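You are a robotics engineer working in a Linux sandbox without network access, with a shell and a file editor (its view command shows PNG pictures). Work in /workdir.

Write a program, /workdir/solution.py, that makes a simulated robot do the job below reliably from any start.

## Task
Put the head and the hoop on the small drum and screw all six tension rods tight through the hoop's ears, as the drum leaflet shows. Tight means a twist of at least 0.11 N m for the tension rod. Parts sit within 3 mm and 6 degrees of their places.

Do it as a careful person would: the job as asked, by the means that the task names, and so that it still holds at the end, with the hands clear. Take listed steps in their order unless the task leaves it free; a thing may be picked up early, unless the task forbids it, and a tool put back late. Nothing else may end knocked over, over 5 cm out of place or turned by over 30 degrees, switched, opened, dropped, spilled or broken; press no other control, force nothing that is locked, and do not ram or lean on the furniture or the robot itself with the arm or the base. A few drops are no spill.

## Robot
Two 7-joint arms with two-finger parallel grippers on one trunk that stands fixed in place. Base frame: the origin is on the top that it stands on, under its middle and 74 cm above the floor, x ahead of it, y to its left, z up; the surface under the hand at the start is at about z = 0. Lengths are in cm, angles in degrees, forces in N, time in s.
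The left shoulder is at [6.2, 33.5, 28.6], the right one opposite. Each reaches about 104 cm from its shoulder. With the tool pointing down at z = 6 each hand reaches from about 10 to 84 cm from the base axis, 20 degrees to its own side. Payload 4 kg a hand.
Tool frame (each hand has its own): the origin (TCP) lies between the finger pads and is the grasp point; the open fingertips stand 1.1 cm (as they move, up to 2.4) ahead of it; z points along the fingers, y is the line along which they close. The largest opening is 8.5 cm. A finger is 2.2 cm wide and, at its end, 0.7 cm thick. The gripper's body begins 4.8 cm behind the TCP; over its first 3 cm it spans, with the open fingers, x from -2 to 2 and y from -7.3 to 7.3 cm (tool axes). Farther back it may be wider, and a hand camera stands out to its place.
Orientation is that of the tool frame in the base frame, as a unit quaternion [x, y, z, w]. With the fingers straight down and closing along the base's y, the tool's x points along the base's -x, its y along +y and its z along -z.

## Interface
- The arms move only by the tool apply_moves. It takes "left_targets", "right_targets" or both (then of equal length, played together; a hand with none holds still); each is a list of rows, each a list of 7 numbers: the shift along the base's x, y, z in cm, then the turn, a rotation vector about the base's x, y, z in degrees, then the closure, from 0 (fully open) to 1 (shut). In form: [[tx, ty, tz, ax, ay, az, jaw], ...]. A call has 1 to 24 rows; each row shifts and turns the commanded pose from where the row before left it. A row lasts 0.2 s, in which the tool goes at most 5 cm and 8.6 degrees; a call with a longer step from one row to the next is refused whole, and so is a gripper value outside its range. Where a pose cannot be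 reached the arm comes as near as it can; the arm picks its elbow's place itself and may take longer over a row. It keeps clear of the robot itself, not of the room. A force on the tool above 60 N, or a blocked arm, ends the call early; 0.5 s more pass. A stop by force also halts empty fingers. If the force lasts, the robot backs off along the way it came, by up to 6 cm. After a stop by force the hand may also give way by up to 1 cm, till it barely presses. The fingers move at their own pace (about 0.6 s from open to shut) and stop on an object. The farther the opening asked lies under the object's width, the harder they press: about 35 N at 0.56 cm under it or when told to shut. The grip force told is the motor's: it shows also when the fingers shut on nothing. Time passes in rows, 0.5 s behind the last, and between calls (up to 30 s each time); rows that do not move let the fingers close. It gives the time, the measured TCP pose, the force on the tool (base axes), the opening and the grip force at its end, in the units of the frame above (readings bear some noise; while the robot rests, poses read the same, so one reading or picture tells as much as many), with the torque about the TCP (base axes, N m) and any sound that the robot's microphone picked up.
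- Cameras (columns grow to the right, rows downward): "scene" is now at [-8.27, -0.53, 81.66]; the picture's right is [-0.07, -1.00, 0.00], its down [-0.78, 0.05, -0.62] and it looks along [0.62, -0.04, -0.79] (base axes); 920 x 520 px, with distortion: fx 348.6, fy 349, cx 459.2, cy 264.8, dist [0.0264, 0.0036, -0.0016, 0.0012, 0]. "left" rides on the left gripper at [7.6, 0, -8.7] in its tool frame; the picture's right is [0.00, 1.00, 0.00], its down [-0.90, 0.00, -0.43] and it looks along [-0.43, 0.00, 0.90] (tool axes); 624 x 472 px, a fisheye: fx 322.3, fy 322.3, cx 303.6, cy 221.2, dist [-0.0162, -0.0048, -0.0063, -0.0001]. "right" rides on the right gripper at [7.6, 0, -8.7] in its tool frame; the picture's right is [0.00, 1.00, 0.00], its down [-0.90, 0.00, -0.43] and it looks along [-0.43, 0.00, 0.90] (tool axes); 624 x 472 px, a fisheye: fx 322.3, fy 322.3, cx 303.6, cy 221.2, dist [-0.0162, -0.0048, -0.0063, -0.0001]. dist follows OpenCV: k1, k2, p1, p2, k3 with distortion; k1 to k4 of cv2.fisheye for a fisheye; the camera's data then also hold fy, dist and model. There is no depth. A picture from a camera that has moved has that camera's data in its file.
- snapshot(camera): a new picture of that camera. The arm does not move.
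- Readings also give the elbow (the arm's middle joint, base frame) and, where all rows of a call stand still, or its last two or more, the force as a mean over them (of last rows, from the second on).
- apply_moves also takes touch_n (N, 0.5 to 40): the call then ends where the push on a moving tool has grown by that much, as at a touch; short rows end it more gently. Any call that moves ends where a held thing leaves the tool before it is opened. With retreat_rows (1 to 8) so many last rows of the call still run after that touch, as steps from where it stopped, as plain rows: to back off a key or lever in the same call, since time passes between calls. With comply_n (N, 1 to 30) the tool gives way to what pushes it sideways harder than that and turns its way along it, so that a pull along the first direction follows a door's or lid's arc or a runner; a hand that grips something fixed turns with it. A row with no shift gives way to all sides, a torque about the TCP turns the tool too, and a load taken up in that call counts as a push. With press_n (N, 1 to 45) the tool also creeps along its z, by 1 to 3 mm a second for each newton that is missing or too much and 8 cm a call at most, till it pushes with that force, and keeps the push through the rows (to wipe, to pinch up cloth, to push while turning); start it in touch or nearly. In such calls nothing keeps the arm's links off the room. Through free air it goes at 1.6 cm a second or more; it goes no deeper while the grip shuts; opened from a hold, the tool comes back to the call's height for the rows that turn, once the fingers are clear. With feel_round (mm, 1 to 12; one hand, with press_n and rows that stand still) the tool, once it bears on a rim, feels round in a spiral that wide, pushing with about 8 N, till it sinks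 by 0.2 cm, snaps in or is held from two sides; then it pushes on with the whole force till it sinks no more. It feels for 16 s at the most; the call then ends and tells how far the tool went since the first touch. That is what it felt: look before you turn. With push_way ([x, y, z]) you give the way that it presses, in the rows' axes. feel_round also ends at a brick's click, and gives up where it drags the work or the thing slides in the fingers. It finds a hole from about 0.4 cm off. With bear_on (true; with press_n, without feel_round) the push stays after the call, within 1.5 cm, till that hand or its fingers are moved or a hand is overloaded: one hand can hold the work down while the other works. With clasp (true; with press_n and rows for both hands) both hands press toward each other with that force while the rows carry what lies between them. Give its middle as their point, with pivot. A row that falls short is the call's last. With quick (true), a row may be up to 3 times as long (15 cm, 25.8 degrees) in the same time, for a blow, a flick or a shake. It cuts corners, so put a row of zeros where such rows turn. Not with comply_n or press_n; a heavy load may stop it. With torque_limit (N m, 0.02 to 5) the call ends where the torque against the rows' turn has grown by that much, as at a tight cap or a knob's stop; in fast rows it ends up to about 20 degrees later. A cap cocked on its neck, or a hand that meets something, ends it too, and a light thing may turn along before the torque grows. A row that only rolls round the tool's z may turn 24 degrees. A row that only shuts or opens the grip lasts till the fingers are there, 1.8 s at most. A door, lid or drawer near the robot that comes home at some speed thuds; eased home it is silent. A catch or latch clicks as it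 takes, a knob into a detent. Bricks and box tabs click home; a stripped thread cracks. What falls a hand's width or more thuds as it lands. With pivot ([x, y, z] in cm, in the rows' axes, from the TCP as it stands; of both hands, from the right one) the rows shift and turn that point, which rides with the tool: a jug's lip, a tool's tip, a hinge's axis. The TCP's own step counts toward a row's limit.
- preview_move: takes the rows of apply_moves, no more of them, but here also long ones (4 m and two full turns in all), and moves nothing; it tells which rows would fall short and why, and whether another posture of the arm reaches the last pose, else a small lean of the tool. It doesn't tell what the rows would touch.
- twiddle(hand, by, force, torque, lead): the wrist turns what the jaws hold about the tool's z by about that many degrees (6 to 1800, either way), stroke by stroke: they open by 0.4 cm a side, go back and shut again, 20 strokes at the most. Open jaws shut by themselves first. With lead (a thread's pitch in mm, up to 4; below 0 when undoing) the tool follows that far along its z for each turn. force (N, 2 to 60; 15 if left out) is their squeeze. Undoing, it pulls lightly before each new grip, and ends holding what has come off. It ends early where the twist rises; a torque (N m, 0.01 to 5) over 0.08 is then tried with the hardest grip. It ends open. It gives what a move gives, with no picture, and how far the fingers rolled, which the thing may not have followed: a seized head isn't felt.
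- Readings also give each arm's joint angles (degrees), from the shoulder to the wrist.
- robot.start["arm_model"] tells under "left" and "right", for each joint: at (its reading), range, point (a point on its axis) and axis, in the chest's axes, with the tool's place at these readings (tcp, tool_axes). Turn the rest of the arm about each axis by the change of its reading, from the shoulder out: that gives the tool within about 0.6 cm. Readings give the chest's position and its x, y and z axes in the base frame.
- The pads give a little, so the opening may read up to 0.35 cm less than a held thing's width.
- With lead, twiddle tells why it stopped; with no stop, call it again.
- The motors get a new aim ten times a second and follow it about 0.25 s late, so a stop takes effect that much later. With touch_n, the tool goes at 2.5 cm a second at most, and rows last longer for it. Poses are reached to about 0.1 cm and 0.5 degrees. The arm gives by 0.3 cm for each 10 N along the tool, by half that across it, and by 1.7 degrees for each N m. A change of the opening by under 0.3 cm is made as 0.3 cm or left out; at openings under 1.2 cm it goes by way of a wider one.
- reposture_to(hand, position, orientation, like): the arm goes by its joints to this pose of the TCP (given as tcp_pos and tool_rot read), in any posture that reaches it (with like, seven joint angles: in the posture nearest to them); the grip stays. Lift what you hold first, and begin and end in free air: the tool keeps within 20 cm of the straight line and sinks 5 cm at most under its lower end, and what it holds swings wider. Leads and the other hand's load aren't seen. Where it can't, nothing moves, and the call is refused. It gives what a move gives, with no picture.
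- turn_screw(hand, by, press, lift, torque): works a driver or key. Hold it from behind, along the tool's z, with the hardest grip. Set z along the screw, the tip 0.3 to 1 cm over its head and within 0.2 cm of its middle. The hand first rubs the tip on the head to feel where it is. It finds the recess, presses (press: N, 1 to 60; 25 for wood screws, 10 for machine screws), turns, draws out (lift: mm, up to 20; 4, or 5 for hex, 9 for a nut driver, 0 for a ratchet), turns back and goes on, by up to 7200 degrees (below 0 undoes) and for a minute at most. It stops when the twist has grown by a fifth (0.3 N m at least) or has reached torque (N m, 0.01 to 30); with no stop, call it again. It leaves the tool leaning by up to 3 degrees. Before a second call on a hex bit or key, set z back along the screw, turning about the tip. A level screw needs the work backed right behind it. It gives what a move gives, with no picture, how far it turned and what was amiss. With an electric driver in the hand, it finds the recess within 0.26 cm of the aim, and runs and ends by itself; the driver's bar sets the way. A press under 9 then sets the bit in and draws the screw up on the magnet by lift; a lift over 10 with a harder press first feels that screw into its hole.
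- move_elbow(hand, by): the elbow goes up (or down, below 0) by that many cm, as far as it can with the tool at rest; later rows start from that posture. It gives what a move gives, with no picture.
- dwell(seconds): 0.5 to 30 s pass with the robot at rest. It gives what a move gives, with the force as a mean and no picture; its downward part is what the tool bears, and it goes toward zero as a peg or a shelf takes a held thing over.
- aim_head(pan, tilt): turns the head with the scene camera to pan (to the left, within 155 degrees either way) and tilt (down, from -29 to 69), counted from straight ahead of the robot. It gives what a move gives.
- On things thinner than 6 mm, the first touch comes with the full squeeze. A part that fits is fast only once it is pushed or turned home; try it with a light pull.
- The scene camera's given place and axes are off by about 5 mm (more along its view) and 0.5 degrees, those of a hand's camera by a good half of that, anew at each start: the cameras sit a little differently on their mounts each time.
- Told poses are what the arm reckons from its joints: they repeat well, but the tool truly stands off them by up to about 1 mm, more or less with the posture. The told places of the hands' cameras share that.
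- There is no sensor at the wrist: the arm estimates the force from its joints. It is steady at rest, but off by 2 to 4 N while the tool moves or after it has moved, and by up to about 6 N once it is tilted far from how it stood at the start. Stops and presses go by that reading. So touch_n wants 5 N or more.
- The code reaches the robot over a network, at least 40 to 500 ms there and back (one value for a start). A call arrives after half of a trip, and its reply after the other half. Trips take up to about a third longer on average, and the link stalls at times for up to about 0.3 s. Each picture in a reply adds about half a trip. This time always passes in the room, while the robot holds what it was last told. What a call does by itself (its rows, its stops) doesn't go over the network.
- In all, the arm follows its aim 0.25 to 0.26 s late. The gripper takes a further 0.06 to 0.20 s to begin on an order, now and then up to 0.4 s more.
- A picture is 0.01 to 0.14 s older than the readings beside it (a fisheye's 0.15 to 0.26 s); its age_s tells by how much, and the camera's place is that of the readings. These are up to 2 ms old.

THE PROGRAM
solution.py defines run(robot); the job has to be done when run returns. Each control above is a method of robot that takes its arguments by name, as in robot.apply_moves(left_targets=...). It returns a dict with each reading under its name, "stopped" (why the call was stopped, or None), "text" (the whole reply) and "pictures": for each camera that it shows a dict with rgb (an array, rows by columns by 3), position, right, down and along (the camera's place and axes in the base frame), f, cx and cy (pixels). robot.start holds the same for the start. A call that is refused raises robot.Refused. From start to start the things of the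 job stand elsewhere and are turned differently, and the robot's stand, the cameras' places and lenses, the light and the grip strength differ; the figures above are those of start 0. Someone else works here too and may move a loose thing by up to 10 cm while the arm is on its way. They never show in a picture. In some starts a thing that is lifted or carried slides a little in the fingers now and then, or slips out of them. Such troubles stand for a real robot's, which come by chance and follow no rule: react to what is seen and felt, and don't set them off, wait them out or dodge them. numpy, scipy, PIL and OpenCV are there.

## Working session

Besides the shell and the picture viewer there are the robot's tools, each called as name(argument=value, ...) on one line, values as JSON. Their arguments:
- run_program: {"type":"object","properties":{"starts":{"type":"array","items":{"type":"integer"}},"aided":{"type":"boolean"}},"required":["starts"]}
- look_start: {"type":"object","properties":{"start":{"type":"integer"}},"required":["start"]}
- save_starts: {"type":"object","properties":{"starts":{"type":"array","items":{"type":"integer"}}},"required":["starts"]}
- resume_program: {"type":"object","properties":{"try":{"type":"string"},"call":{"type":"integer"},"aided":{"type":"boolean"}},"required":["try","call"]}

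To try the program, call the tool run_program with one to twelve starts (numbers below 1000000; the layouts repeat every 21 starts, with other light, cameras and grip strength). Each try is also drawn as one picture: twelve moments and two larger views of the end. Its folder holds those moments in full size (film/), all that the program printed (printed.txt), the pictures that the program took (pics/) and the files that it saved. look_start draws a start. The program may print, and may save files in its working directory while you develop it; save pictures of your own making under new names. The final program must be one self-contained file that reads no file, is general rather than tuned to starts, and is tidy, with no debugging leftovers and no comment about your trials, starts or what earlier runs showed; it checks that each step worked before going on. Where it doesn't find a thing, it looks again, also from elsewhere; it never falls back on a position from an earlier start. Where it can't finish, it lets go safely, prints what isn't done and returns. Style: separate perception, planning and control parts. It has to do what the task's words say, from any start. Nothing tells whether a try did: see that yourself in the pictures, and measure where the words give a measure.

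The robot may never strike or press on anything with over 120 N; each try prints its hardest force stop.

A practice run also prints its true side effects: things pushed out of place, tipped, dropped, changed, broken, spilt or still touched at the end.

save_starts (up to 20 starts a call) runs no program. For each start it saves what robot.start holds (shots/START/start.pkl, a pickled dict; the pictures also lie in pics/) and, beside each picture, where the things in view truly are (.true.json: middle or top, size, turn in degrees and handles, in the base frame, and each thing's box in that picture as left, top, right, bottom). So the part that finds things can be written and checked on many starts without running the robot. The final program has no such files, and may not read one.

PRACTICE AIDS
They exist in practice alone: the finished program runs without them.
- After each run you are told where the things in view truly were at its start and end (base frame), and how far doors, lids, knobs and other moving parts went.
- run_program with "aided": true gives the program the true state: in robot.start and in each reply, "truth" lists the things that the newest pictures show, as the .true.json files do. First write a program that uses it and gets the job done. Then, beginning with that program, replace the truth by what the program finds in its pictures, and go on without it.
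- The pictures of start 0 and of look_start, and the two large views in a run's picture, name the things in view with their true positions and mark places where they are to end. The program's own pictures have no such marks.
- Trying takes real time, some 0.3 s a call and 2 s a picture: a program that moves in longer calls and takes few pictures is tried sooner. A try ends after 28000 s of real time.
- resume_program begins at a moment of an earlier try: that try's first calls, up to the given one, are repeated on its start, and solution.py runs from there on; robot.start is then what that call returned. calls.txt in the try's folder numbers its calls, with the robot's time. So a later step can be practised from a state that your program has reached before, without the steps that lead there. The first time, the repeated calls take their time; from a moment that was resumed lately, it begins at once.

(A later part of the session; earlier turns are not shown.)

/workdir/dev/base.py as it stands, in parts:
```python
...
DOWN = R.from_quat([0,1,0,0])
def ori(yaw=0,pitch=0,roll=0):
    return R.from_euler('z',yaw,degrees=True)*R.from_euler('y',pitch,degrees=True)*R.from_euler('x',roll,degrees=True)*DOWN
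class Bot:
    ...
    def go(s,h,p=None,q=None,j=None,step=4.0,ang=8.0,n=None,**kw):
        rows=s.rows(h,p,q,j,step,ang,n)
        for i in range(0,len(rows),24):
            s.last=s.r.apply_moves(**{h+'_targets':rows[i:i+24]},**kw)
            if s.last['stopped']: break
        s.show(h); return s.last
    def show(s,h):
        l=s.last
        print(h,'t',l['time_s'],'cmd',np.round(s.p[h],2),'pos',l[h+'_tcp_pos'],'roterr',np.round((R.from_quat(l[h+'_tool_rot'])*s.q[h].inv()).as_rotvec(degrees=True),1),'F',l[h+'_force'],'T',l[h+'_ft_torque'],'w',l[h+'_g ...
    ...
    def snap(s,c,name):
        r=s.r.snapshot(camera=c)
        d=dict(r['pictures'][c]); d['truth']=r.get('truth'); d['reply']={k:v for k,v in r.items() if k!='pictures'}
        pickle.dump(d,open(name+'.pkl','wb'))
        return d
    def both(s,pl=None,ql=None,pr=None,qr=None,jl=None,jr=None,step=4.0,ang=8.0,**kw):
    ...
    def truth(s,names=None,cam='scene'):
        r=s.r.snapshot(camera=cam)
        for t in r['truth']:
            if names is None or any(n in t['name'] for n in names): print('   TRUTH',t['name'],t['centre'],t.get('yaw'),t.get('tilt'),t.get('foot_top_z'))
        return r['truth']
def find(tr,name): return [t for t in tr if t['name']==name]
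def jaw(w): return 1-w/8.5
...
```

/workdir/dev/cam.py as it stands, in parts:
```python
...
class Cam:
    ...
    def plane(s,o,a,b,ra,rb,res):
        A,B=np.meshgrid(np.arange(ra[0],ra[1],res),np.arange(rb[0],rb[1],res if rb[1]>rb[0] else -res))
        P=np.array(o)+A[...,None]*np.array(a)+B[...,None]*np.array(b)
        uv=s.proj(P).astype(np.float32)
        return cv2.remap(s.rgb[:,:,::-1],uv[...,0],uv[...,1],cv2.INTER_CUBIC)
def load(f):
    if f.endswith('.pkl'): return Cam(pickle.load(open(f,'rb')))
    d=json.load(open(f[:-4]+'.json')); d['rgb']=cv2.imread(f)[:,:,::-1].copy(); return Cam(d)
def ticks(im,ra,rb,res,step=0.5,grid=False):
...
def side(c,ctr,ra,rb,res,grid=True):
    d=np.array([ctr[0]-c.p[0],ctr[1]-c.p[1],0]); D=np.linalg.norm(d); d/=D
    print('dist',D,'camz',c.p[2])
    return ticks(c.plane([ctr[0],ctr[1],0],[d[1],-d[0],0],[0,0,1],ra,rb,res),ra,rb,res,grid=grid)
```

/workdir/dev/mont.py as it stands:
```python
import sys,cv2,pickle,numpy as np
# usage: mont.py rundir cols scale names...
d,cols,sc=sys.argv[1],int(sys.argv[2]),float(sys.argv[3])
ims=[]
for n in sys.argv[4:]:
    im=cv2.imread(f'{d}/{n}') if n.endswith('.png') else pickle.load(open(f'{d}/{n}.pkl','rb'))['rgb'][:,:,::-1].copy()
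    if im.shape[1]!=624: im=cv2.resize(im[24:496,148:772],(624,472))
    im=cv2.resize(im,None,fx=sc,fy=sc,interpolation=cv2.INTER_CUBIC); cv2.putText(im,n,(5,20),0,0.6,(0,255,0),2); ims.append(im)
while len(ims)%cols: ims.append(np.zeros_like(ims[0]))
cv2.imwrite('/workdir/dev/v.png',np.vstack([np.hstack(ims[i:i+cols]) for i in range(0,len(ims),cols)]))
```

```bash
cd /workdir; cat runs/006_start0/printed.txt | sed 's/ J \[.*\] stop/ stop/' | cut -c1-200 | tail -n +9
```

```text
left t 10.7 cmd [ 47.   -16.61   4.22] pos [47.02, -16.66, 4.27] roterr [ 0.3  0.2 -0. ] F [1.2, -1.1, -0.9] T [-0.04, 0.01, -0.03] w 5.04 0.0 stop None []
right t 10.7 cmd [ 47.   -37.39   4.22] pos [46.99, -37.42, 4.22] roterr [0.2 0.2 0. ] F [-0.7, -0.9, 1.9] T [-0.04, 0.01, 0.04] w 5.04 0.1 stop None []
left t 12.1 cmd [ 47.   -17.61   4.22] pos [46.95, -17.68, 4.25] roterr [ 0.3  0.2 -0. ] F [1.3, 1.2, -0.9] T [-0.06, 0.26, -0.21] w 5.04 0.1 stop None []
right t 12.1 cmd [ 47.   -36.39   4.22] pos [47.02, -36.44, 4.17] roterr [0. 0. 0.] F [-0.1, -2.6, 0.0] T [0.23, -0.02, -0.03] w 5.04 0.0 stop None []
left t 12.9 cmd [ 47.   -17.81   4.22] pos [46.95, -17.84, 4.27] roterr [ 0.3  0.2 -0. ] F [0.2, 0.6, -0.1] T [-0.05, 0.1, -0.07] w 5.04 0.2 stop None []
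right t 12.9 cmd [ 47.   -36.19   4.22] pos [46.92, -36.2, 4.17] roterr [0. 0. 0.] F [0.5, -2.4, -0.5] T [0.21, 0.11, -0.1] w 5.04 0.2 stop None []
left t 13.7 cmd [ 47.   -17.91   4.22] pos [46.97, -17.88, 4.25] roterr [0.3 0.  0.1] F [0.7, 2.5, -0.1] T [-0.15, 0.11, 0.02] w 5.04 0.3 stop None []
right t 13.7 cmd [ 47.   -36.09   4.22] pos [46.96, -36.19, 4.18] roterr [ 0.1 -0.1 -0.1] F [0.5, -4.0, -0.4] T [0.23, 0.08, -0.1] w 5.04 0.2 stop None []
left t 14.5 cmd [ 47.   -18.01   4.22] pos [46.99, -17.91, 4.25] roterr [0.4 0.1 0.1] F [-0.2, 3.6, -0.5] T [-0.04, -0.01, 0.0] w 5.04 0.2 stop None []
right t 14.5 cmd [ 47.   -35.99   4.22] pos [46.96, -36.19, 4.19] roterr [ 0.   0.  -0.1] F [0.5, -5.3, -0.5] T [0.19, 0.09, -0.09] w 5.04 0.1 stop None []
left t 15.3 cmd [ 47.   -18.11   4.22] pos [47.03, -17.92, 4.22] roterr [0.4 0.1 0.1] F [-1.0, 4.7, 0.2] T [-0.03, -0.03, 0.01] w 5.04 0.4 stop None []
right t 15.3 cmd [ 47.   -35.89   4.22] pos [47.0, -36.15, 4.2] roterr [ 0.   0.  -0.1] F [0.2, -6.3, -0.3] T [0.19, 0.08, -0.1] w 5.04 0.1 stop None []
   TRUTH drum head [47.0, -27.0, 4.5] 90.0 0 [3.8, 5.2]
left t 18.0 cmd [ 47.   -18.11  12.72] pos [47.0, -17.89, 12.68] roterr [0.1 0.2 0.1] F [1.0, 2.1, -2.6] T [0.17, 0.04, -0.22] w 5.04 0.3 stop None []
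right t 18.0 cmd [ 47.   -35.89  12.72] pos [46.98, -36.11, 12.65] roterr [-0.1  0.  -0.2] F [-0.9, -4.9, -1.1] T [0.12, -0.05, -0.17] w 5.04 1.1 stop None []
   TRUTH drum head [47.0, -27.0, 13.0] 90.0 0 [12.3, 13.6]
   TRUTH small drum shell [50.0, -1.5, 5.3] 90.0 0 [1.0, 9.5]
left t 23.9 cmd [50.    7.39 12.72] pos [49.9, 7.5, 12.68] roterr [0.1 0.2 0.1] F [0.3, 1.1, 0.4] T [0.44, 0.09, 0.05] w 5.04 0.5 stop None []
right t 23.9 cmd [ 50.   -10.39  12.72] pos [49.87, -10.71, 12.64] roterr [-0.   0.1 -0.2] F [-0.8, -6.1, 0.2] T [0.13, -0.06, -0.12] w 5.04 0.8 stop None []
   TRUTH drum head [49.9, -1.6, 13.0] 90.0 0 [12.3, 13.7]
   TRUTH small drum shell [50.0, -1.5, 5.3] 90.0 0 [1.0, 9.5]
   TRUTH drum head [49.9, -1.6, 13.0] 90.0 0 [12.3, 13.7]
left t 26.2 cmd [50.1   7.49 10.32] pos [49.99, 7.6, 10.4] roterr [0.1 0.2 0.1] F [-1.3, 3.1, 1.5] T [0.15, -0.14, 0.03] w 5.04 1.2 stop None []
right t 26.2 cmd [ 50.1  -10.29  10.32] pos [49.95, -10.62, 10.28] roterr [ 0.   0.  -0.2] F [1.1, -4.9, 2.5] T [-0.12, 0.16, -0.14] w 5.04 0.9 stop None []
   TRUTH drum head [50.0, -1.5, 10.6] 90.0 0 [9.9, 11.4]
   TRUTH small drum shell [50.0, -1.5, 5.3] 90.0 0 [1.0, 9.5]
   TRUTH drum head [50.0, -1.5, 10.6] 90.0 0 [9.9, 11.4]
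left t 27.4 cmd [50.1   7.49 10.32] pos [49.99, 7.59, 10.39] roterr [0.1 0.2 0.1] F [-1.3, 3.2, 1.6] T [0.14, -0.14, 0.03] w 5.09 0.4 stop None []
right t 27.4 cmd [ 50.1  -10.29  10.32] pos [49.93, -10.63, 10.27] roterr [ 0.   0.  -0.2] F [1.1, -5.0, 2.5] T [-0.11, 0.14, -0.15] w 5.09 0.7 stop None []
   TRUTH drum head [50.0, -1.5, 10.6] 90.0 0 [9.9, 11.4]
   TRUTH small drum shell [50.0, -1.5, 5.3] 90.0 0 [1.0, 9.5]
left t 28.8 cmd [50.1   7.49  9.92] pos [50.0, 7.61, 9.99] roterr [0.1 0.2 0.1] F [0.3, 1.6, 1.2] T [0.23, 0.15, -0.03] w 5.09 1.1 stop None []
right t 28.8 cmd [ 50.1  -10.29   9.92] pos [49.97, -10.59, 9.83] roterr [-0.   0.1 -0.1] F [0.6, -4.2, 1.6] T [-0.2, 0.02, -0.13] w 5.04 1.0 stop None []
   TRUTH drum head [50.0, -1.5, 10.2] 90.0 0 [9.5, 10.9]
   TRUTH small drum shell [50.0, -1.5, 5.3] 90.0 0 [1.0, 9.5]
left t 30.2 cmd [50.1   7.49  9.52] pos [49.99, 7.61, 9.56] roterr [0.2 0.1 0.1] F [1.4, 2.7, 1.3] T [0.37, 0.23, 0.05] w 5.04 0.9 stop None []
right t 30.2 cmd [ 50.1  -10.29   9.52] pos [50.0, -10.6, 9.48] roterr [-0.   0.1 -0.1] F [0.5, -4.6, 1.4] T [-0.38, 0.14, -0.06] w 5.04 0.9 stop None []
   TRUTH drum head [50.0, -1.5, 9.8] 90.0 0 [9.1, 10.5]
   TRUTH small drum shell [50.0, -1.5, 5.3] 90.0 0 [1.0, 9.5]
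left t 31.6 cmd [50.1   7.49  9.12] pos [50.04, 7.64, 9.14] roterr [0.2 0.1 0.1] F [0.6, 2.9, 0.4] T [0.25, 0.11, 0.07] w 5.04 1.2 stop None []
right t 31.6 cmd [ 50.1  -10.29   9.12] pos [50.02, -10.57, 9.13] roterr [ 0.   0.  -0.2] F [1.0, -4.3, 1.7] T [-0.23, 0.13, -0.15] w 5.04 0.6 stop None []
   TRUTH drum head [50.0, -1.5, 9.4] 90.0 0 [8.7, 10.1]
   TRUTH small drum shell [50.0, -1.5, 5.3] 90.0 0 [1.0, 9.5]
left t 33.0 cmd [50.1   7.49  8.72] pos [50.01, 7.64, 8.76] roterr [0.  0.1 0.1] F [-0.2, 2.6, 0.1] T [0.24, 0.02, -0.12] w 5.09 0.5 stop None []
right t 33.0 cmd [ 50.1  -10.29   8.72] pos [49.97, -10.56, 8.73] roterr [ 0.   0.  -0.2] F [1.4, -4.1, 1.3] T [-0.1, 0.4, -0.11] w 5.04 0.4 stop None []
   TRUTH drum head [50.0, -1.5, 9.1] 90.0 0 [8.4, 9.7]
   TRUTH small drum shell [50.0, -1.5, 5.3] 90.0 0 [1.0, 9.5]
left t 35.4 cmd [50.1   8.99  8.72] pos [49.92, 8.94, 8.81] roterr [-0.   0.2  0.1] F [1.1, -2.1, -0.8] T [0.07, -0.04, -0.09] w 5.04 0.0 stop None []
right t 35.4 cmd [ 50.1  -11.79   8.72] pos [49.99, -11.93, 8.71] roterr [0. 0. 0.] F [1.3, 0.5, -0.6] T [-0.18, 0.25, -0.04] w 5.04 0.0 stop None []
   TRUTH drum head [50.0, -1.5, 9.0] 89.0 0 [8.3, 9.7]
   TRUTH small drum shell [50.0, -1.5, 5.3] 90.0 0 [1.0, 9.5]
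left t 37.1 cmd [50.1  13.99 20.72] pos [49.94, 13.92, 20.8] roterr [0.  0.1 0.1] F [0.2, -0.8, -1.9] T [-0.04, -0.01, -0.17] w 5.04 0.1 stop None []
right t 37.1 cmd [ 50.1  -16.79  20.72] pos [49.94, -16.93, 20.73] roterr [ 0.1 -0.1 -0. ] F [-0.2, -1.0, -1.1] T [0.06, -0.01, -0.07] w 5.04 0.1 stop None []
```

```bash
cd /workdir/dev; python3 -c "
from cam import *
r='../runs/002_start0/'
c=load(r+'hoop0.pkl')
def top(c,ctr,z,ra,rb,res): return ticks(c.plane([ctr[0],ctr[1],z],[0,1,0],[1,0,0],ra,rb,res),ra,rb,res,grid=True)
a=top(c,(47,24),1.3,(-6.5,1),(-10,-6),0.01)
b=top(c,(47,24),3.1,(-6.5,1),(-10,-6),0.01)
c=load(r+'shell0.pkl')
d=top(c,(50,-1.5),7.0,(-6.5,1),(-10,-6),0.01)
e=top(c,(50,-1.5),9.5,(-6.5,1),(-10,-6),0.01)
c=load('../runs/003_start0/hoop1.pkl')
f=side(c,(47,24),(-12,12),(5,-4),0.016)
cv2.imwrite('v.png',np.vstack([np.hstack([a,b]),np.hstack([d,e]),f]))
"
cd ..; cat dev/base.py > solution.py; cat >> solution.py <<'EOF'
def run(robot):
    b=Bot(robot)
    tr=b.truth(['hoop','shell','head'])
    P=np.array(find(tr,'drum hoop')[0]['centre']); S=np.array(find(tr,'small drum shell')[0]['centre'])
    b.both([P[0]-8,P[1],20],ori(90),[50,-25,22],ori(-90),jaw(3),jaw(3))
    b.go('left',[P[0]-8,P[1],7.5])
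    b.snap('left','l0')
    b.go('left',[P[0]-8,P[1],3.1-1.1+2.4],step=1)
    b.go('left',j=1)
    b.snap('left','l1'); b.truth(['hoop'])
    b.go('left',[P[0]-8,P[1],15.4],step=1.5)
    b.snap('left','l2'); b.truth(['hoop'])
    b.go('left',[S[0]-8,S[1],15.4],step=2)
    b.snap('left','l3'); t=find(b.truth(['hoop']),'drum hoop')[0]
    b.go('left',b.p['left']+[S[0]-t['centre'][0],S[1]-t['centre'][1],-2],step=0.5)
    b.snap('left','l4'); t=find(b.truth(['hoop']),'drum hoop')[0]
    b.go('left',b.p['left']+[0,0,-1.0],step=0.2)
    b.truth(['hoop','head','shell'])
    b.go('left',j=jaw(3))
    b.truth(['hoop','head','shell'])
    b.go('left',b.p['left']+[0,0,6])
    b.snap('left','l5')
    # rod
    b.go('left',[63.8,13.5,17],ori(180),j=jaw(2.5))
    b.go('left',[63.8,13.5,9.0],step=1.5)
    b.go('left',j=1)
    b.go('left',[63.8,13.5,19],step=1.5)
    b.snap('left','l6')
    b.go('left',[S[0],S[1]+9.4,19],ori(270))
    b.go('left',[S[0],S[1]+9.4,17.3],step=0.5)
    b.go('left')
    b.snap('left','l7'); b.truth(['rod'],'left')
    b.go('left',[S[0],S[1]+9.4,14.0],step=0.3,touch_n=6)
    b.snap('left','l8'); b.truth(['rod'],'left')
    for i in range(3):
        b.last=robot.twiddle(hand='left',by=720,force=15,torque=0.15,lead=1.0); print(b.last['text']); b.show('left')
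        b.snap('left','t%d'%i); b.truth(['rod','hoop','shell'],'left')
EOF
```

```text
dist 19.953591155478758 camz 6.27
```

View /workdir/dev/v.png

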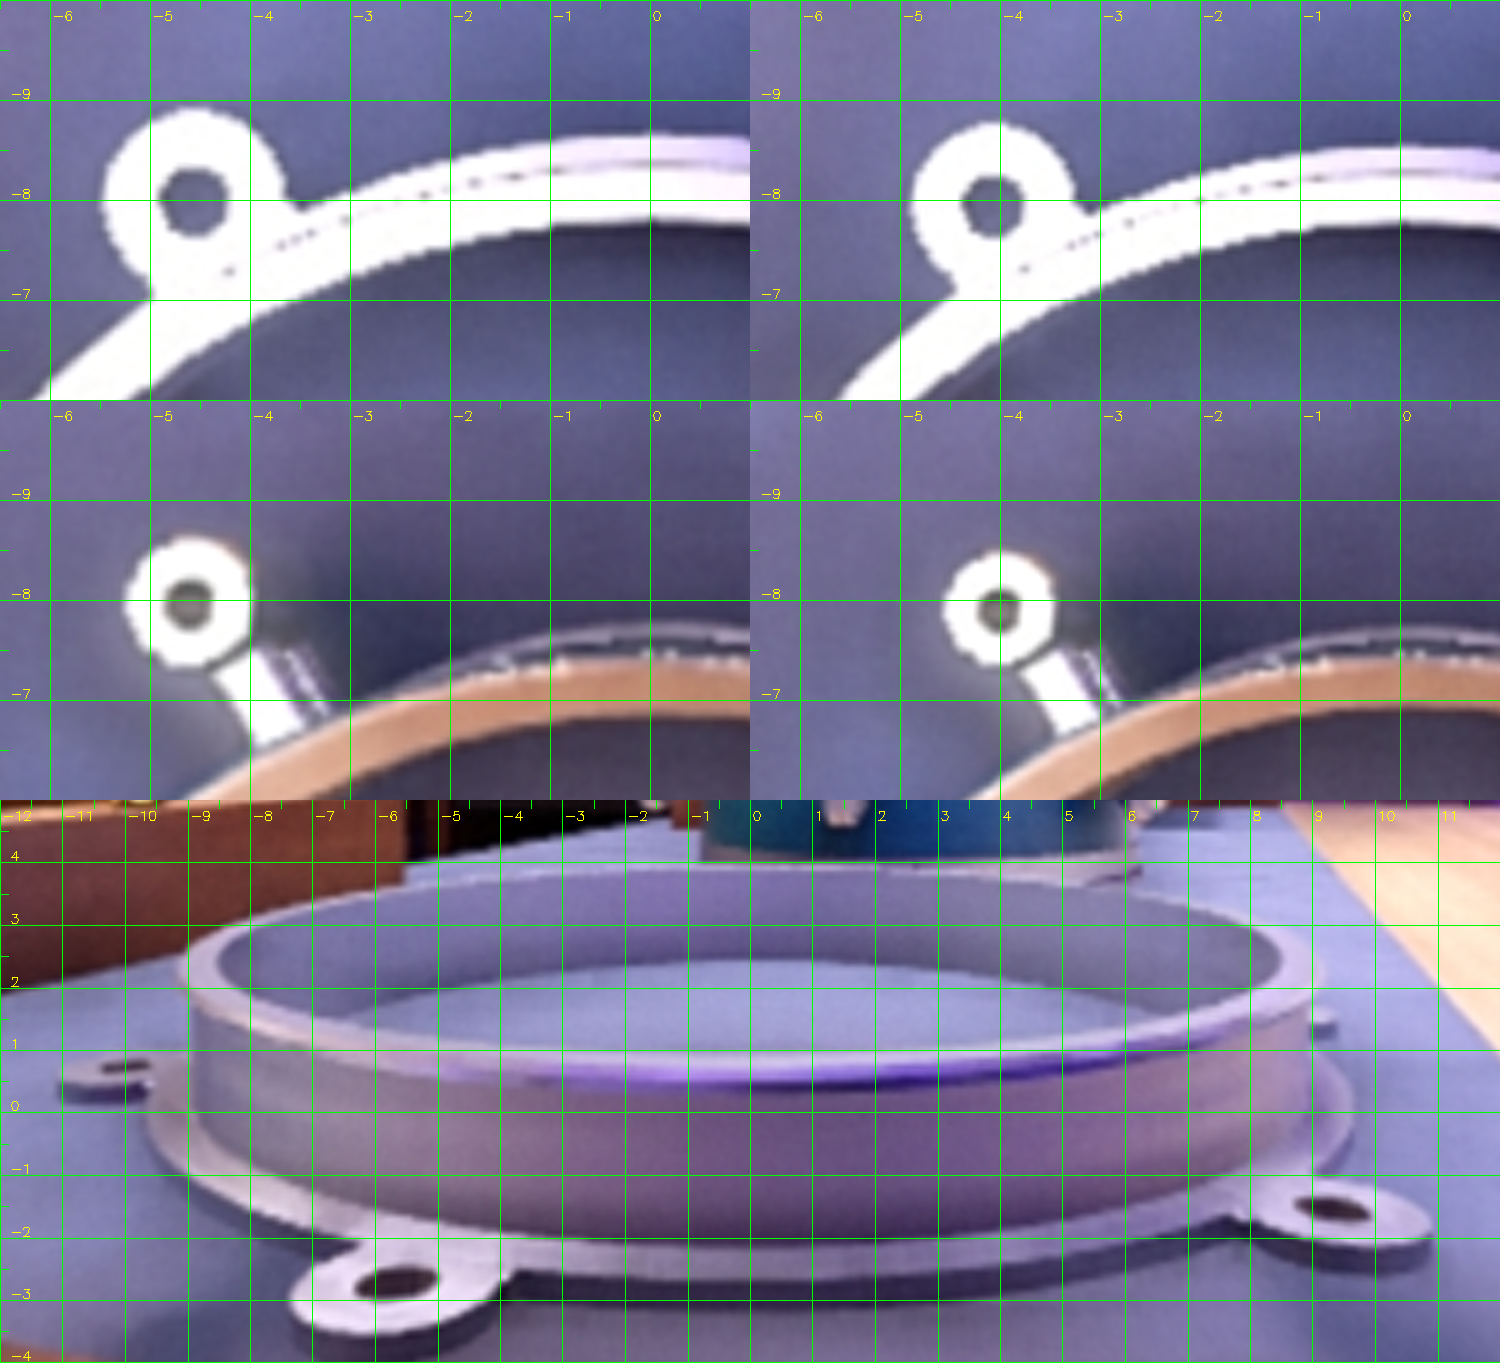

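resume_program(try="006_start0", call=36, aided=true)

```text
start 0: the program ran to its end; ended at 238 s after 45 calls; force stops 0; side effects: none; picture: runs/007_start0/film.png
truly, at the start (base frame, cm): drum head middle [47.0, -27.0, 4.5], turned 90.0 degrees; drum hoop middle [47.0, 24.0, 2.1], turned 90.0 degrees; tension rod middle [63.8, -16.5, 4.7], turned -180.0 degrees; tension rod middle [63.8, -23.0, 4.7], turned -180.0 degrees; tension rod middle [63.8, -29.5, 4.7], turned -180.0 degrees; tension rod middle [63.8, 13.5, 4.7], turned -180.0 degrees; tension rod middle [63.8, 20.0, 4.7], turned -180.0 degrees; tension rod middle [63.8, 26.5, 4.7], turned -180.0 degrees; drum leaflet middle [19.0, -2.2, 13.3], turned 84.0 degrees; small drum shell middle [50.0, -1.5, 5.3], turned 90.0 degrees; small drum tray middle [52.0, -1.5, 2.5], turned 90.0 degrees; reel deck zero button middle [59.2, -67.5, 15.4], slid to -0.0 (shut 0.0, open 0.2)
truly, at the end (base frame, cm): drum head middle [50.0, -1.5, 9.0], turned 89.0 degrees; drum hoop middle [50.0, -1.4, 10.1], turned 90.0 degrees; tension rod middle [63.8, -16.5, 4.7], turned -180.0 degrees; tension rod middle [63.8, -23.0, 4.7], turned -180.0 degrees; tension rod middle [63.8, -29.5, 4.7], turned -180.0 degrees; tension rod middle [50.0, 7.9, 10.1], turned -51.0 degrees; tension rod middle [63.8, 20.0, 4.7], turned -180.0 degrees; tension rod middle [63.8, 26.5, 4.7], turned -180.0 degrees; small drum shell middle [50.0, -1.4, 5.3], turned 90.0 degrees; small drum tray middle [52.0, -1.5, 2.5], turned 90.0 degrees; drum leaflet middle [19.0, -2.2, 13.3], turned 84.0 degrees; reel deck zero button middle [59.2, -67.5, 15.4], slid to -0.0 (shut 0.0, open 0.2)
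truly, parts that move: reel deck zero button slides from 0 (shut) to 2 (open) mm: -0 at the start, -0 to -0 on the way, -0 at the end; reel deck stop button slides from 0 (shut) to 2 (open) mm: -0 at the start, -0 to -0 on the way, -0 at the end; reel deck play button slides from 0 (shut) to 2 (open) mm: -0 at the start, -0 to -0 on the way, -0 at the end; reel deck wind button slides from 0 (shut) to 2 (open) mm: -0 at the start, -0 to -0 on the way, -0 at the end; reel deck rewind button slides from 0 (shut) to 2 (open) mm: -0 at the start, -0 to -0 on the way, -0 at the end
_gripper_width: 3.05
right_gripper_force: 0.1
right_joint angles: [4.1, 23.8, -8.8, 93.3, 4.1, 63.0, 75.8]
right_elbow: [22.9, -32.29, 67.11]
chest position: [-0.03, -0.01, 28.59]
chest axes: [[1.0, 0.0, 0.0], [0.0, 1.0, 0.0], [0.0, 0.0, 1.0]]
head pan, tilt: [-3.9, 51.9]
fingers rolled: 680.0
strokes: 5
left t 180.8 cmd [50.   7.9 14. ] pos [50.03, 7.92, 13.98] roterr [ 0.2 -0.2 39.6] F [-0.1, -0.5, -0.8] T [0.05, -0.07, -0.02] w 1.39 0.0 J [-0.5, 49.0, -56.3, 87.0, 43.2, 67.6, 166.7] stop None []
   TRUTH drum hoop [50.0, -1.4, 10.1] 90.0 0 [9.0, 11.1]
   TRUTH tension rod [63.8, -16.5, 4.7] -180.0 0 [1.4, 7.9]
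   TRUTH tension rod [63.8, -23.0, 4.7] -180.0 0 [1.4, 7.9]
   TRUTH tension rod [63.8, -29.5, 4.7] -180.0 0 [1.4, 7.9]
   TRUTH tension rod [50.0, 7.9, 10.1] -50.0 0 [6.9, 13.4]
   TRUTH tension rod [63.8, 20.0, 4.7] -180.0 0 [1.4, 7.9]
   TRUTH tension rod [63.8, 26.5, 4.7] -180.0 0 [1.4, 7.9]
   TRUTH small drum shell [50.0, -1.4, 5.3] 90.0 0 [1.0, 9.5]
time_s: 237.7
left_tcp_pos: [50.03, 7.93, 13.69]
left_tool_rot: [0.427, 0.904, 0.0, 0.008]
left_force: [-0.5, -0.2, -0.1]
left_mean force: [-0.47, -0.22, -0.18]
left_ft_torque: [0.03, -0.24, -0.06]
left_gripper_width: 1.37
left_gripper_force: 0.1
left_joint angles: [-1.1, 48.8, -56.3, 88.2, 43.6, 65.9, 166.4]
left_elbow: [37.3, 34.39, 56.69]
right_tcp_pos: [50.08, -24.97, 22.02]
right_tool_rot: [0.708, 0.706, 0.001, 0.002]
right_force: [0.9, -0.1, -1.3]
right_mean force: [0.91, -0.09, -1.37]
right_ft_torque: [-0.08, 0.24, -0.17]
right_gripper_width: 3.05
right_gripper_force: 0.1
right_joint angles: [4.0, 23.8, -8.9, 93.3, 4.1, 63.0, 75.7]
right_elbow: [22.89, -32.4, 67.09]
chest position: [-0.03, -0.01, 28.59]
chest axes: [[1.0, 0.0, 0.0], [0.0, 1.0, 0.0], [0.0, 0.0, 1.0]]
head pan, tilt: [-3.9, 51.9]
fingers rolled: 720.0
strokes: 5
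left t 237.7 cmd [50.   7.9 14. ] pos [50.03, 7.93, 13.69] roterr [-0.7 -0.7 39.4] F [-0.5, -0.2, -0.1] T [0.03, -0.24, -0.06] w 1.37 0.1 J [-1.1, 48.8, -56.3, 88.2, 43.6, 65.9, 166.4] stop None []
   TRUTH drum hoop [50.0, -1.4, 10.1] 90.0 0 [9.0, 11.1]
   TRUTH tension rod [63.8, -16.5, 4.7] -180.0 0 [1.4, 7.9]
   TRUTH tension rod [63.8, -23.0, 4.7] -180.0 0 [1.4, 7.9]
   TRUTH tension rod [63.8, -29.5, 4.7] -180.0 0 [1.4, 7.9]
   TRUTH tension rod [50.0, 7.9, 10.1] -51.0 0 [6.9, 13.4]
   TRUTH tension rod [63.8, 20.0, 4.7] -180.0 0 [1.4, 7.9]
   TRUTH tension rod [63.8, 26.5, 4.7] -180.0 0 [1.4, 7.9]
   TRUTH small drum shell [50.0, -1.4, 5.3] 90.0 0 [1.0, 9.5]
```

```bash
cd /workdir; cat runs/007_start0/printed.txt | grep -v "^left_\|^right_\|^chest\|^head pan\|rod \[63.8" | cut -c1-250 | head -70;  python3 dev/mont.py runs/007_start0 3 1 l0 l1 l2 l3 l4 l5 l7 l8 t0
```

```text
   TRUTH drum head [50.0, -1.5, 9.0] 89.0 0 [8.3, 9.7]
   TRUTH drum hoop [47.0, 24.0, 2.1] 90.0 0 [1.0, 3.1]
   TRUTH small drum shell [50.0, -1.5, 5.3] 90.0 0 [1.0, 9.5]
left t 38.7 cmd [39. 24. 20.] pos [39.08, 24.08, 20.09] roterr [-0.2  0.   0.1] F [1.4, -1.2, -2.2] T [0.21, 0.05, -0.08] w 3.05 0.0 J [-3.2, 13.7, -21.7, 113.6, 6.1, 53.7, 68.3] stop None []
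right t 38.7 cmd [ 50. -25.  22.] pos [50.09, -24.99, 22.04] roterr [ 0.  -0.2 -0.2] F [1.0, -0.5, -0.9] T [-0.05, 0.27, -0.17] w 3.05 0.0 J [4.0, 23.8, -8.8, 93.4, 4.0, 62.9, 75.9] stop None []
left t 40.1 cmd [39.  24.   7.5] pos [39.03, 23.98, 7.48] roterr [0.  0.2 0. ] F [0.6, -0.8, 1.5] T [0.05, 0.14, -0.11] w 3.05 0.2 J [2.8, 28.5, -16.3, 123.7, 15.5, 29.9, 59.3] stop None []
left t 41.7 cmd [39.  24.   4.4] pos [38.99, 23.96, 4.4] roterr [0. 0. 0.] F [0.7, 0.0, 0.3] T [0.02, -0.02, 0.0] w 3.05 0.0 J [5.1, 32.7, -13.4, 125.2, 18.0, 23.8, 57.0] stop None []
left t 42.9 cmd [39.  24.   4.4] pos [39.0, 23.97, 4.39] roterr [-0.1  0.1  0. ] F [-0.1, -0.4, 0.2] T [0.05, -0.08, -0.06] w 0.36 31.0 J [5.0, 32.8, -13.5, 125.2, 17.9, 23.9, 57.1] stop None []
   TRUTH drum hoop [47.0, 24.0, 2.1] 90.0 0 [1.0, 3.1]
left t 45.5 cmd [39.  24.  15.4] pos [39.05, 24.0, 15.44] roterr [0.  0.2 0. ] F [-1.4, -0.7, -3.4] T [0.16, -0.17, -0.24] w 0.36 30.7 J [-0.7, 18.4, -19.7, 117.9, 8.5, 45.1, 65.9] stop None []
   TRUTH drum hoop [47.0, 24.0, 13.0] 90.0 1 [11.8, 14.2]
left t 49.0 cmd [42.  -1.5 15.4] pos [42.01, -1.52, 15.47] roterr [ 0.1 -0.1  0. ] F [0.7, 0.9, -2.8] T [-0.06, 0.13, 0.03] w 0.36 31.0 J [31.6, 35.7, -19.5, 88.4, 13.4, 58.2, 35.2] stop None []
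   TRUTH drum hoop [50.0, -1.5, 13.0] 90.0 1 [11.8, 14.1]
left t 50.8 cmd [42.  -1.5 13.4] pos [42.0, -1.49, 13.41] roterr [-0.  -0.2  0. ] F [0.2, -0.8, -0.2] T [0.16, 0.19, -0.03] w 0.36 31.1 J [31.8, 37.2, -19.1, 90.0, 14.0, 55.1, 34.6] stop None []
   TRUTH drum hoop [50.0, -1.4, 11.0] 90.0 1 [9.8, 12.1]
left t 52.8 cmd [42.  -1.5 12.4] pos [41.95, -1.49, 12.43] roterr [-0.  -0.2  0. ] F [0.4, -0.6, 0.1] T [0.19, -0.04, 0.13] w 0.36 30.5 J [32.1, 37.9, -18.8, 90.9, 14.4, 53.5, 34.2] stop None []
   TRUTH drum head [50.0, -1.5, 9.0] 89.0 0 [8.3, 9.7]
   TRUTH drum hoop [50.0, -1.4, 10.1] 90.0 0 [9.0, 11.2]
   TRUTH small drum shell [50.0, -1.5, 5.3] 90.0 0 [1.0, 9.5]
left t 54.2 cmd [42.  -1.5 12.4] pos [41.98, -1.51, 12.45] roterr [-0.  -0.2  0. ] F [0.7, -0.5, 1.4] T [0.14, -0.04, 0.09] w 3.0 0.1 J [32.0, 37.9, -18.8, 90.7, 14.4, 53.6, 34.3] stop None []
   TRUTH drum head [50.0, -1.5, 9.0] 89.0 0 [8.3, 9.7]
   TRUTH drum hoop [50.0, -1.5, 10.1] 90.0 0 [9.0, 11.1]
   TRUTH small drum shell [50.0, -1.5, 5.3] 90.0 0 [1.0, 9.5]
left t 55.4 cmd [42.  -1.5 18.4] pos [42.02, -1.49, 18.53] roterr [-0.1 -0.2  0.2] F [1.4, -1.5, -0.5] T [0.23, 0.11, -0.16] w 3.0 0.0 J [31.1, 33.5, -20.2, 86.1, 12.5, 62.4, 35.8] stop None []
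left t 58.6 cmd [63.8 13.5 17. ] pos [63.91, 13.51, 17.0] roterr [-0.1  0.3  0. ] F [-1.1, -1.0, -0.8] T [0.12, -0.23, -0.1] w 2.47 0.0 J [19.9, 47.6, 3.5, 59.0, -2.9, 73.7, -16.8] stop None []
left t 60.4 cmd [63.8 13.5  9. ] pos [63.88, 13.52, 9.01] roterr [-0.1  0.2 -0.2] F [-0.5, -1.2, 1.2] T [0.21, -0.33, -0.05] w 2.47 0.0 J [19.9, 52.1, 3.2, 65.3, -2.9, 62.9, -16.4] stop None []
left t 61.6 cmd [63.8 13.5  9. ] pos [63.88, 13.54, 9.03] roterr [ 0.   0.2 -0.2] F [-0.1, -1.0, 1.1] T [0.2, -0.25, -0.03] w 0.79 35.3 J [19.9, 52.1, 3.2, 65.3, -2.9, 62.9, -16.4] stop None []
left t 63.6 cmd [63.8 13.5 19. ] pos [63.82, 13.56, 19.03] roterr [ 0.   0.2 -0.2] F [-0.4, -1.0, 0.2] T [0.18, -0.14, -0.05] w 0.79 34.8 J [19.9, 46.5, 3.4, 57.3, -2.6, 76.4, -16.8] stop None []
left t 66.9 cmd [50.   7.9 19. ] pos [50.08, 7.88, 19.05] roterr [-0.2  0.2 -0.3] F [1.6, 0.1, 0.3] T [0.02, 0.12, 0.02] w 0.79 34.8 J [44.4, 33.7, 24.7, 84.6, -15.1, 65.1, -106.6] stop None []
left t 68.3 cmd [50.   7.9 17.3] pos [50.06, 7.83, 17.35] roterr [-0.2  0.2 -0.3] F [0.7, -0.2, 0.3] T [0.09, 0.03, 0.04] w 0.79 35.3 J [44.3, 34.7, 24.4, 86.2, -15.6, 62.5, -106.2] stop None []
left t 69.1 cmd [50.   7.9 17.3] pos [50.06, 7.83, 17.34] roterr [-0.1  0.1 -0.3] F [0.7, -0.2, 0.4] T [0.09, 0.02, 0.04] w 0.79 34.8 J [44.4, 34.7, 24.4, 86.2, -15.6, 62.5, -106.2] stop None []
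   TRUTH tension rod [50.0, 7.7, 13.0] -90.0 1 [9.7, 16.2]
left t 72.5 cmd [50.   7.9 14. ] pos [50.04, 7.95, 14.56] roterr [-0.1  0.1 -0.3] F [-1.2, -0.9, 1.1] T [0.0, -0.27, 0.31] w 0.79 34.6 J [43.9, 36.6, 23.7, 88.6, -16.6, 58.3, -105.3] stop stopped in row 12 (left hand): the force on the tool changed b
   TRUTH tension rod [50.0, 7.8, 10.2] -90.0 0 [6.9, 13.4]
time_s: 119.7
fingers rolled: 720.0
strokes: 5
left t 119.7 cmd [50.   7.9 14. ] pos [50.01, 7.94, 14.2] roterr [-1.0e-01  1.0e-01 -1.8e+02] F [-0.8, -0.7, -0.4] T [-0.05, -0.21, 0.05] w 1.39 0.1 J [16.0, 38.1, -22.3, 87.4, 16.1, 57.8, 47.3] stop None []
   TRUTH drum hoop [50.0, -1.4, 10.1] 90.0 0 [9.0, 11.1]
   TRUTH tension rod [50.0, 7.8, 10.1] 90.0 0 [6.9, 13.4]
   TRUTH small drum shell [50.0, -1.5, 5.3] 90.0 0 [1.0, 9.5]
time_s: 180.8
fingers rolled: 680.0
strokes: 5
left t 180.8 cmd [50.   7.9 14. ] pos [50.03, 7.92, 13.98] roterr [ 0.2 -0.2 39.6] F [-0.1, -0.5, -0.8] T [0.05, -0.07, -0.02] w 1.39 0.0 J [-0.5, 49.0, -56.3, 87.0, 43.2, 67.6, 166.7] stop None []
   TRUTH drum hoop [50.0, -1.4, 10.1] 90.0 0 [9.0, 11.1]
   TRUTH tension rod [50.0, 7.9, 10.1] -50.0 0 [6.9, 13.4]
   TRUTH small drum shell [50.0, -1.4, 5.3] 90.0 0 [1.0, 9.5]
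time_s: 237.7
fingers rolled: 720.0
strokes: 5
left t 237.7 cmd [50.   7.9 14. ] pos [50.03, 7.93, 13.69] roterr [-0.7 -0.7 39.4] F [-0.5, -0.2, -0.1] T [0.03, -0.24, -0.06] w 1.37 0.1 J [-1.1, 48.8, -56.3, 88.2, 43.6, 65.9, 166.4] stop None []
   TRUTH drum hoop [50.0, -1.4, 10.1] 90.0 0 [9.0, 11.1]
   TRUTH tension rod [50.0, 7.9, 10.1] -51.0 0 [6.9, 13.4]
   TRUTH small drum shell [50.0, -1.4, 5.3] 90.0 0 [1.0, 9.5]
```

View /workdir/dev/v.png

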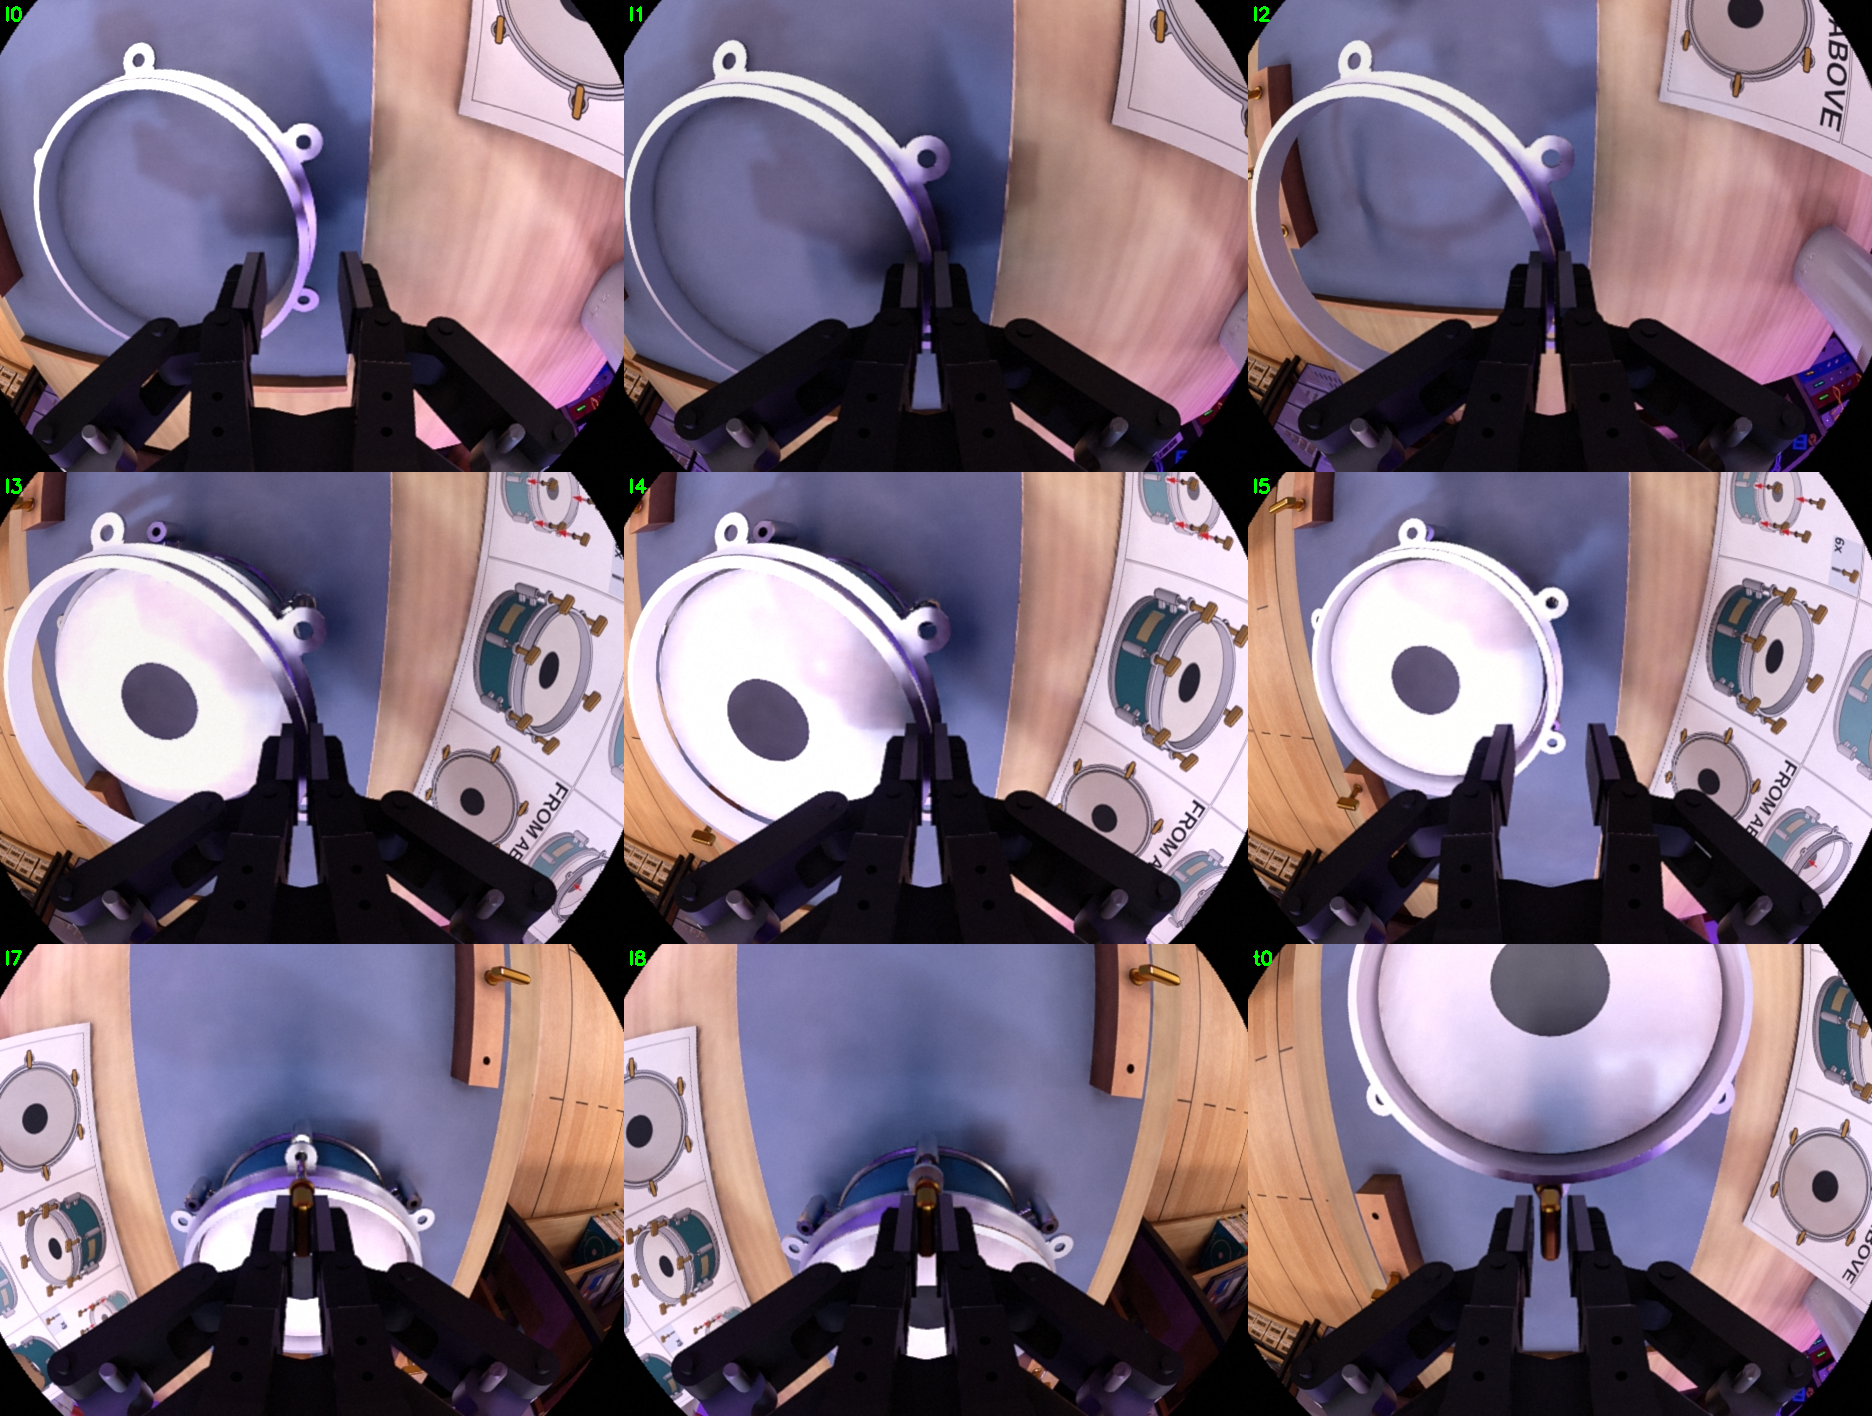

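```bash
cd /workdir; sed -n 60,85p runs/007_start0/calls.txt | cut -c1-100;  cat dev/base.py > solution.py; cat >> solution.py <<'EOF'
def run(robot):
    b=Bot(robot)
    h='left'
    def rod():
        r=robot.snapshot(camera='left')
        for t in r['truth']:
            if 'rod' in t['name'] and t['centre'][0]<60: print('   ROD',t['centre'],t['yaw'],t['tilt'],t['foot_top_z'])
            if 'shell' in t['name']: print('   SHELL',t['centre'],t['yaw'])
    def roll(deg,n,j,dz=0,**kw):
        b.last=robot.apply_moves(left_targets=[[0,0,dz/n,0,0,-deg/n,j]]*n+[[0,0,0,0,0,0,j]]*kw.pop('rest',0),**kw)
        l=b.last; yaw=(R.from_quat(l[h+'_tool_rot'])*DOWN.inv()).as_euler('zyx',degrees=True)[0]
        print('t',l['time_s'],'roll',deg,'pos',l[h+'_tcp_pos'],'yaw %.1f'%yaw,'F',l[h+'_force'],'T',l[h+'_ft_torque'],'w',l[h+'_gripper_width'],l[h+'_gripper_force'],'J',l[h+'_joint angles'],l['stopped'])
    roll(0,1,1)
    for i in range(8):
        roll(90,5,1,dz=-0.025); roll(90,5,1,dz=-0.025,rest=2); rod()
        roll(0,1,jaw(3.8)); roll(-180,8,jaw(3.8)); roll(0,1,1)
EOF
```

```text
60 58.6 s apply_moves
61 60.4 s apply_moves
62 61.6 s apply_moves
63 63.6 s apply_moves
64 63.7 s snapshot
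65 66.9 s apply_moves
66 68.3 s apply_moves
67 69.1 s apply_moves
68 69.2 s snapshot
69 69.4 s snapshot
70 72.5 s apply_moves
71 72.7 s snapshot
72 72.8 s snapshot
73 119.7 s twiddle
74 119.8 s snapshot
75 120.0 s snapshot
76 180.8 s twiddle
77 180.9 s snapshot
78 181.1 s snapshot
79 237.7 s twiddle
80 237.8 s snapshot
81 238.0 s snapshot
```

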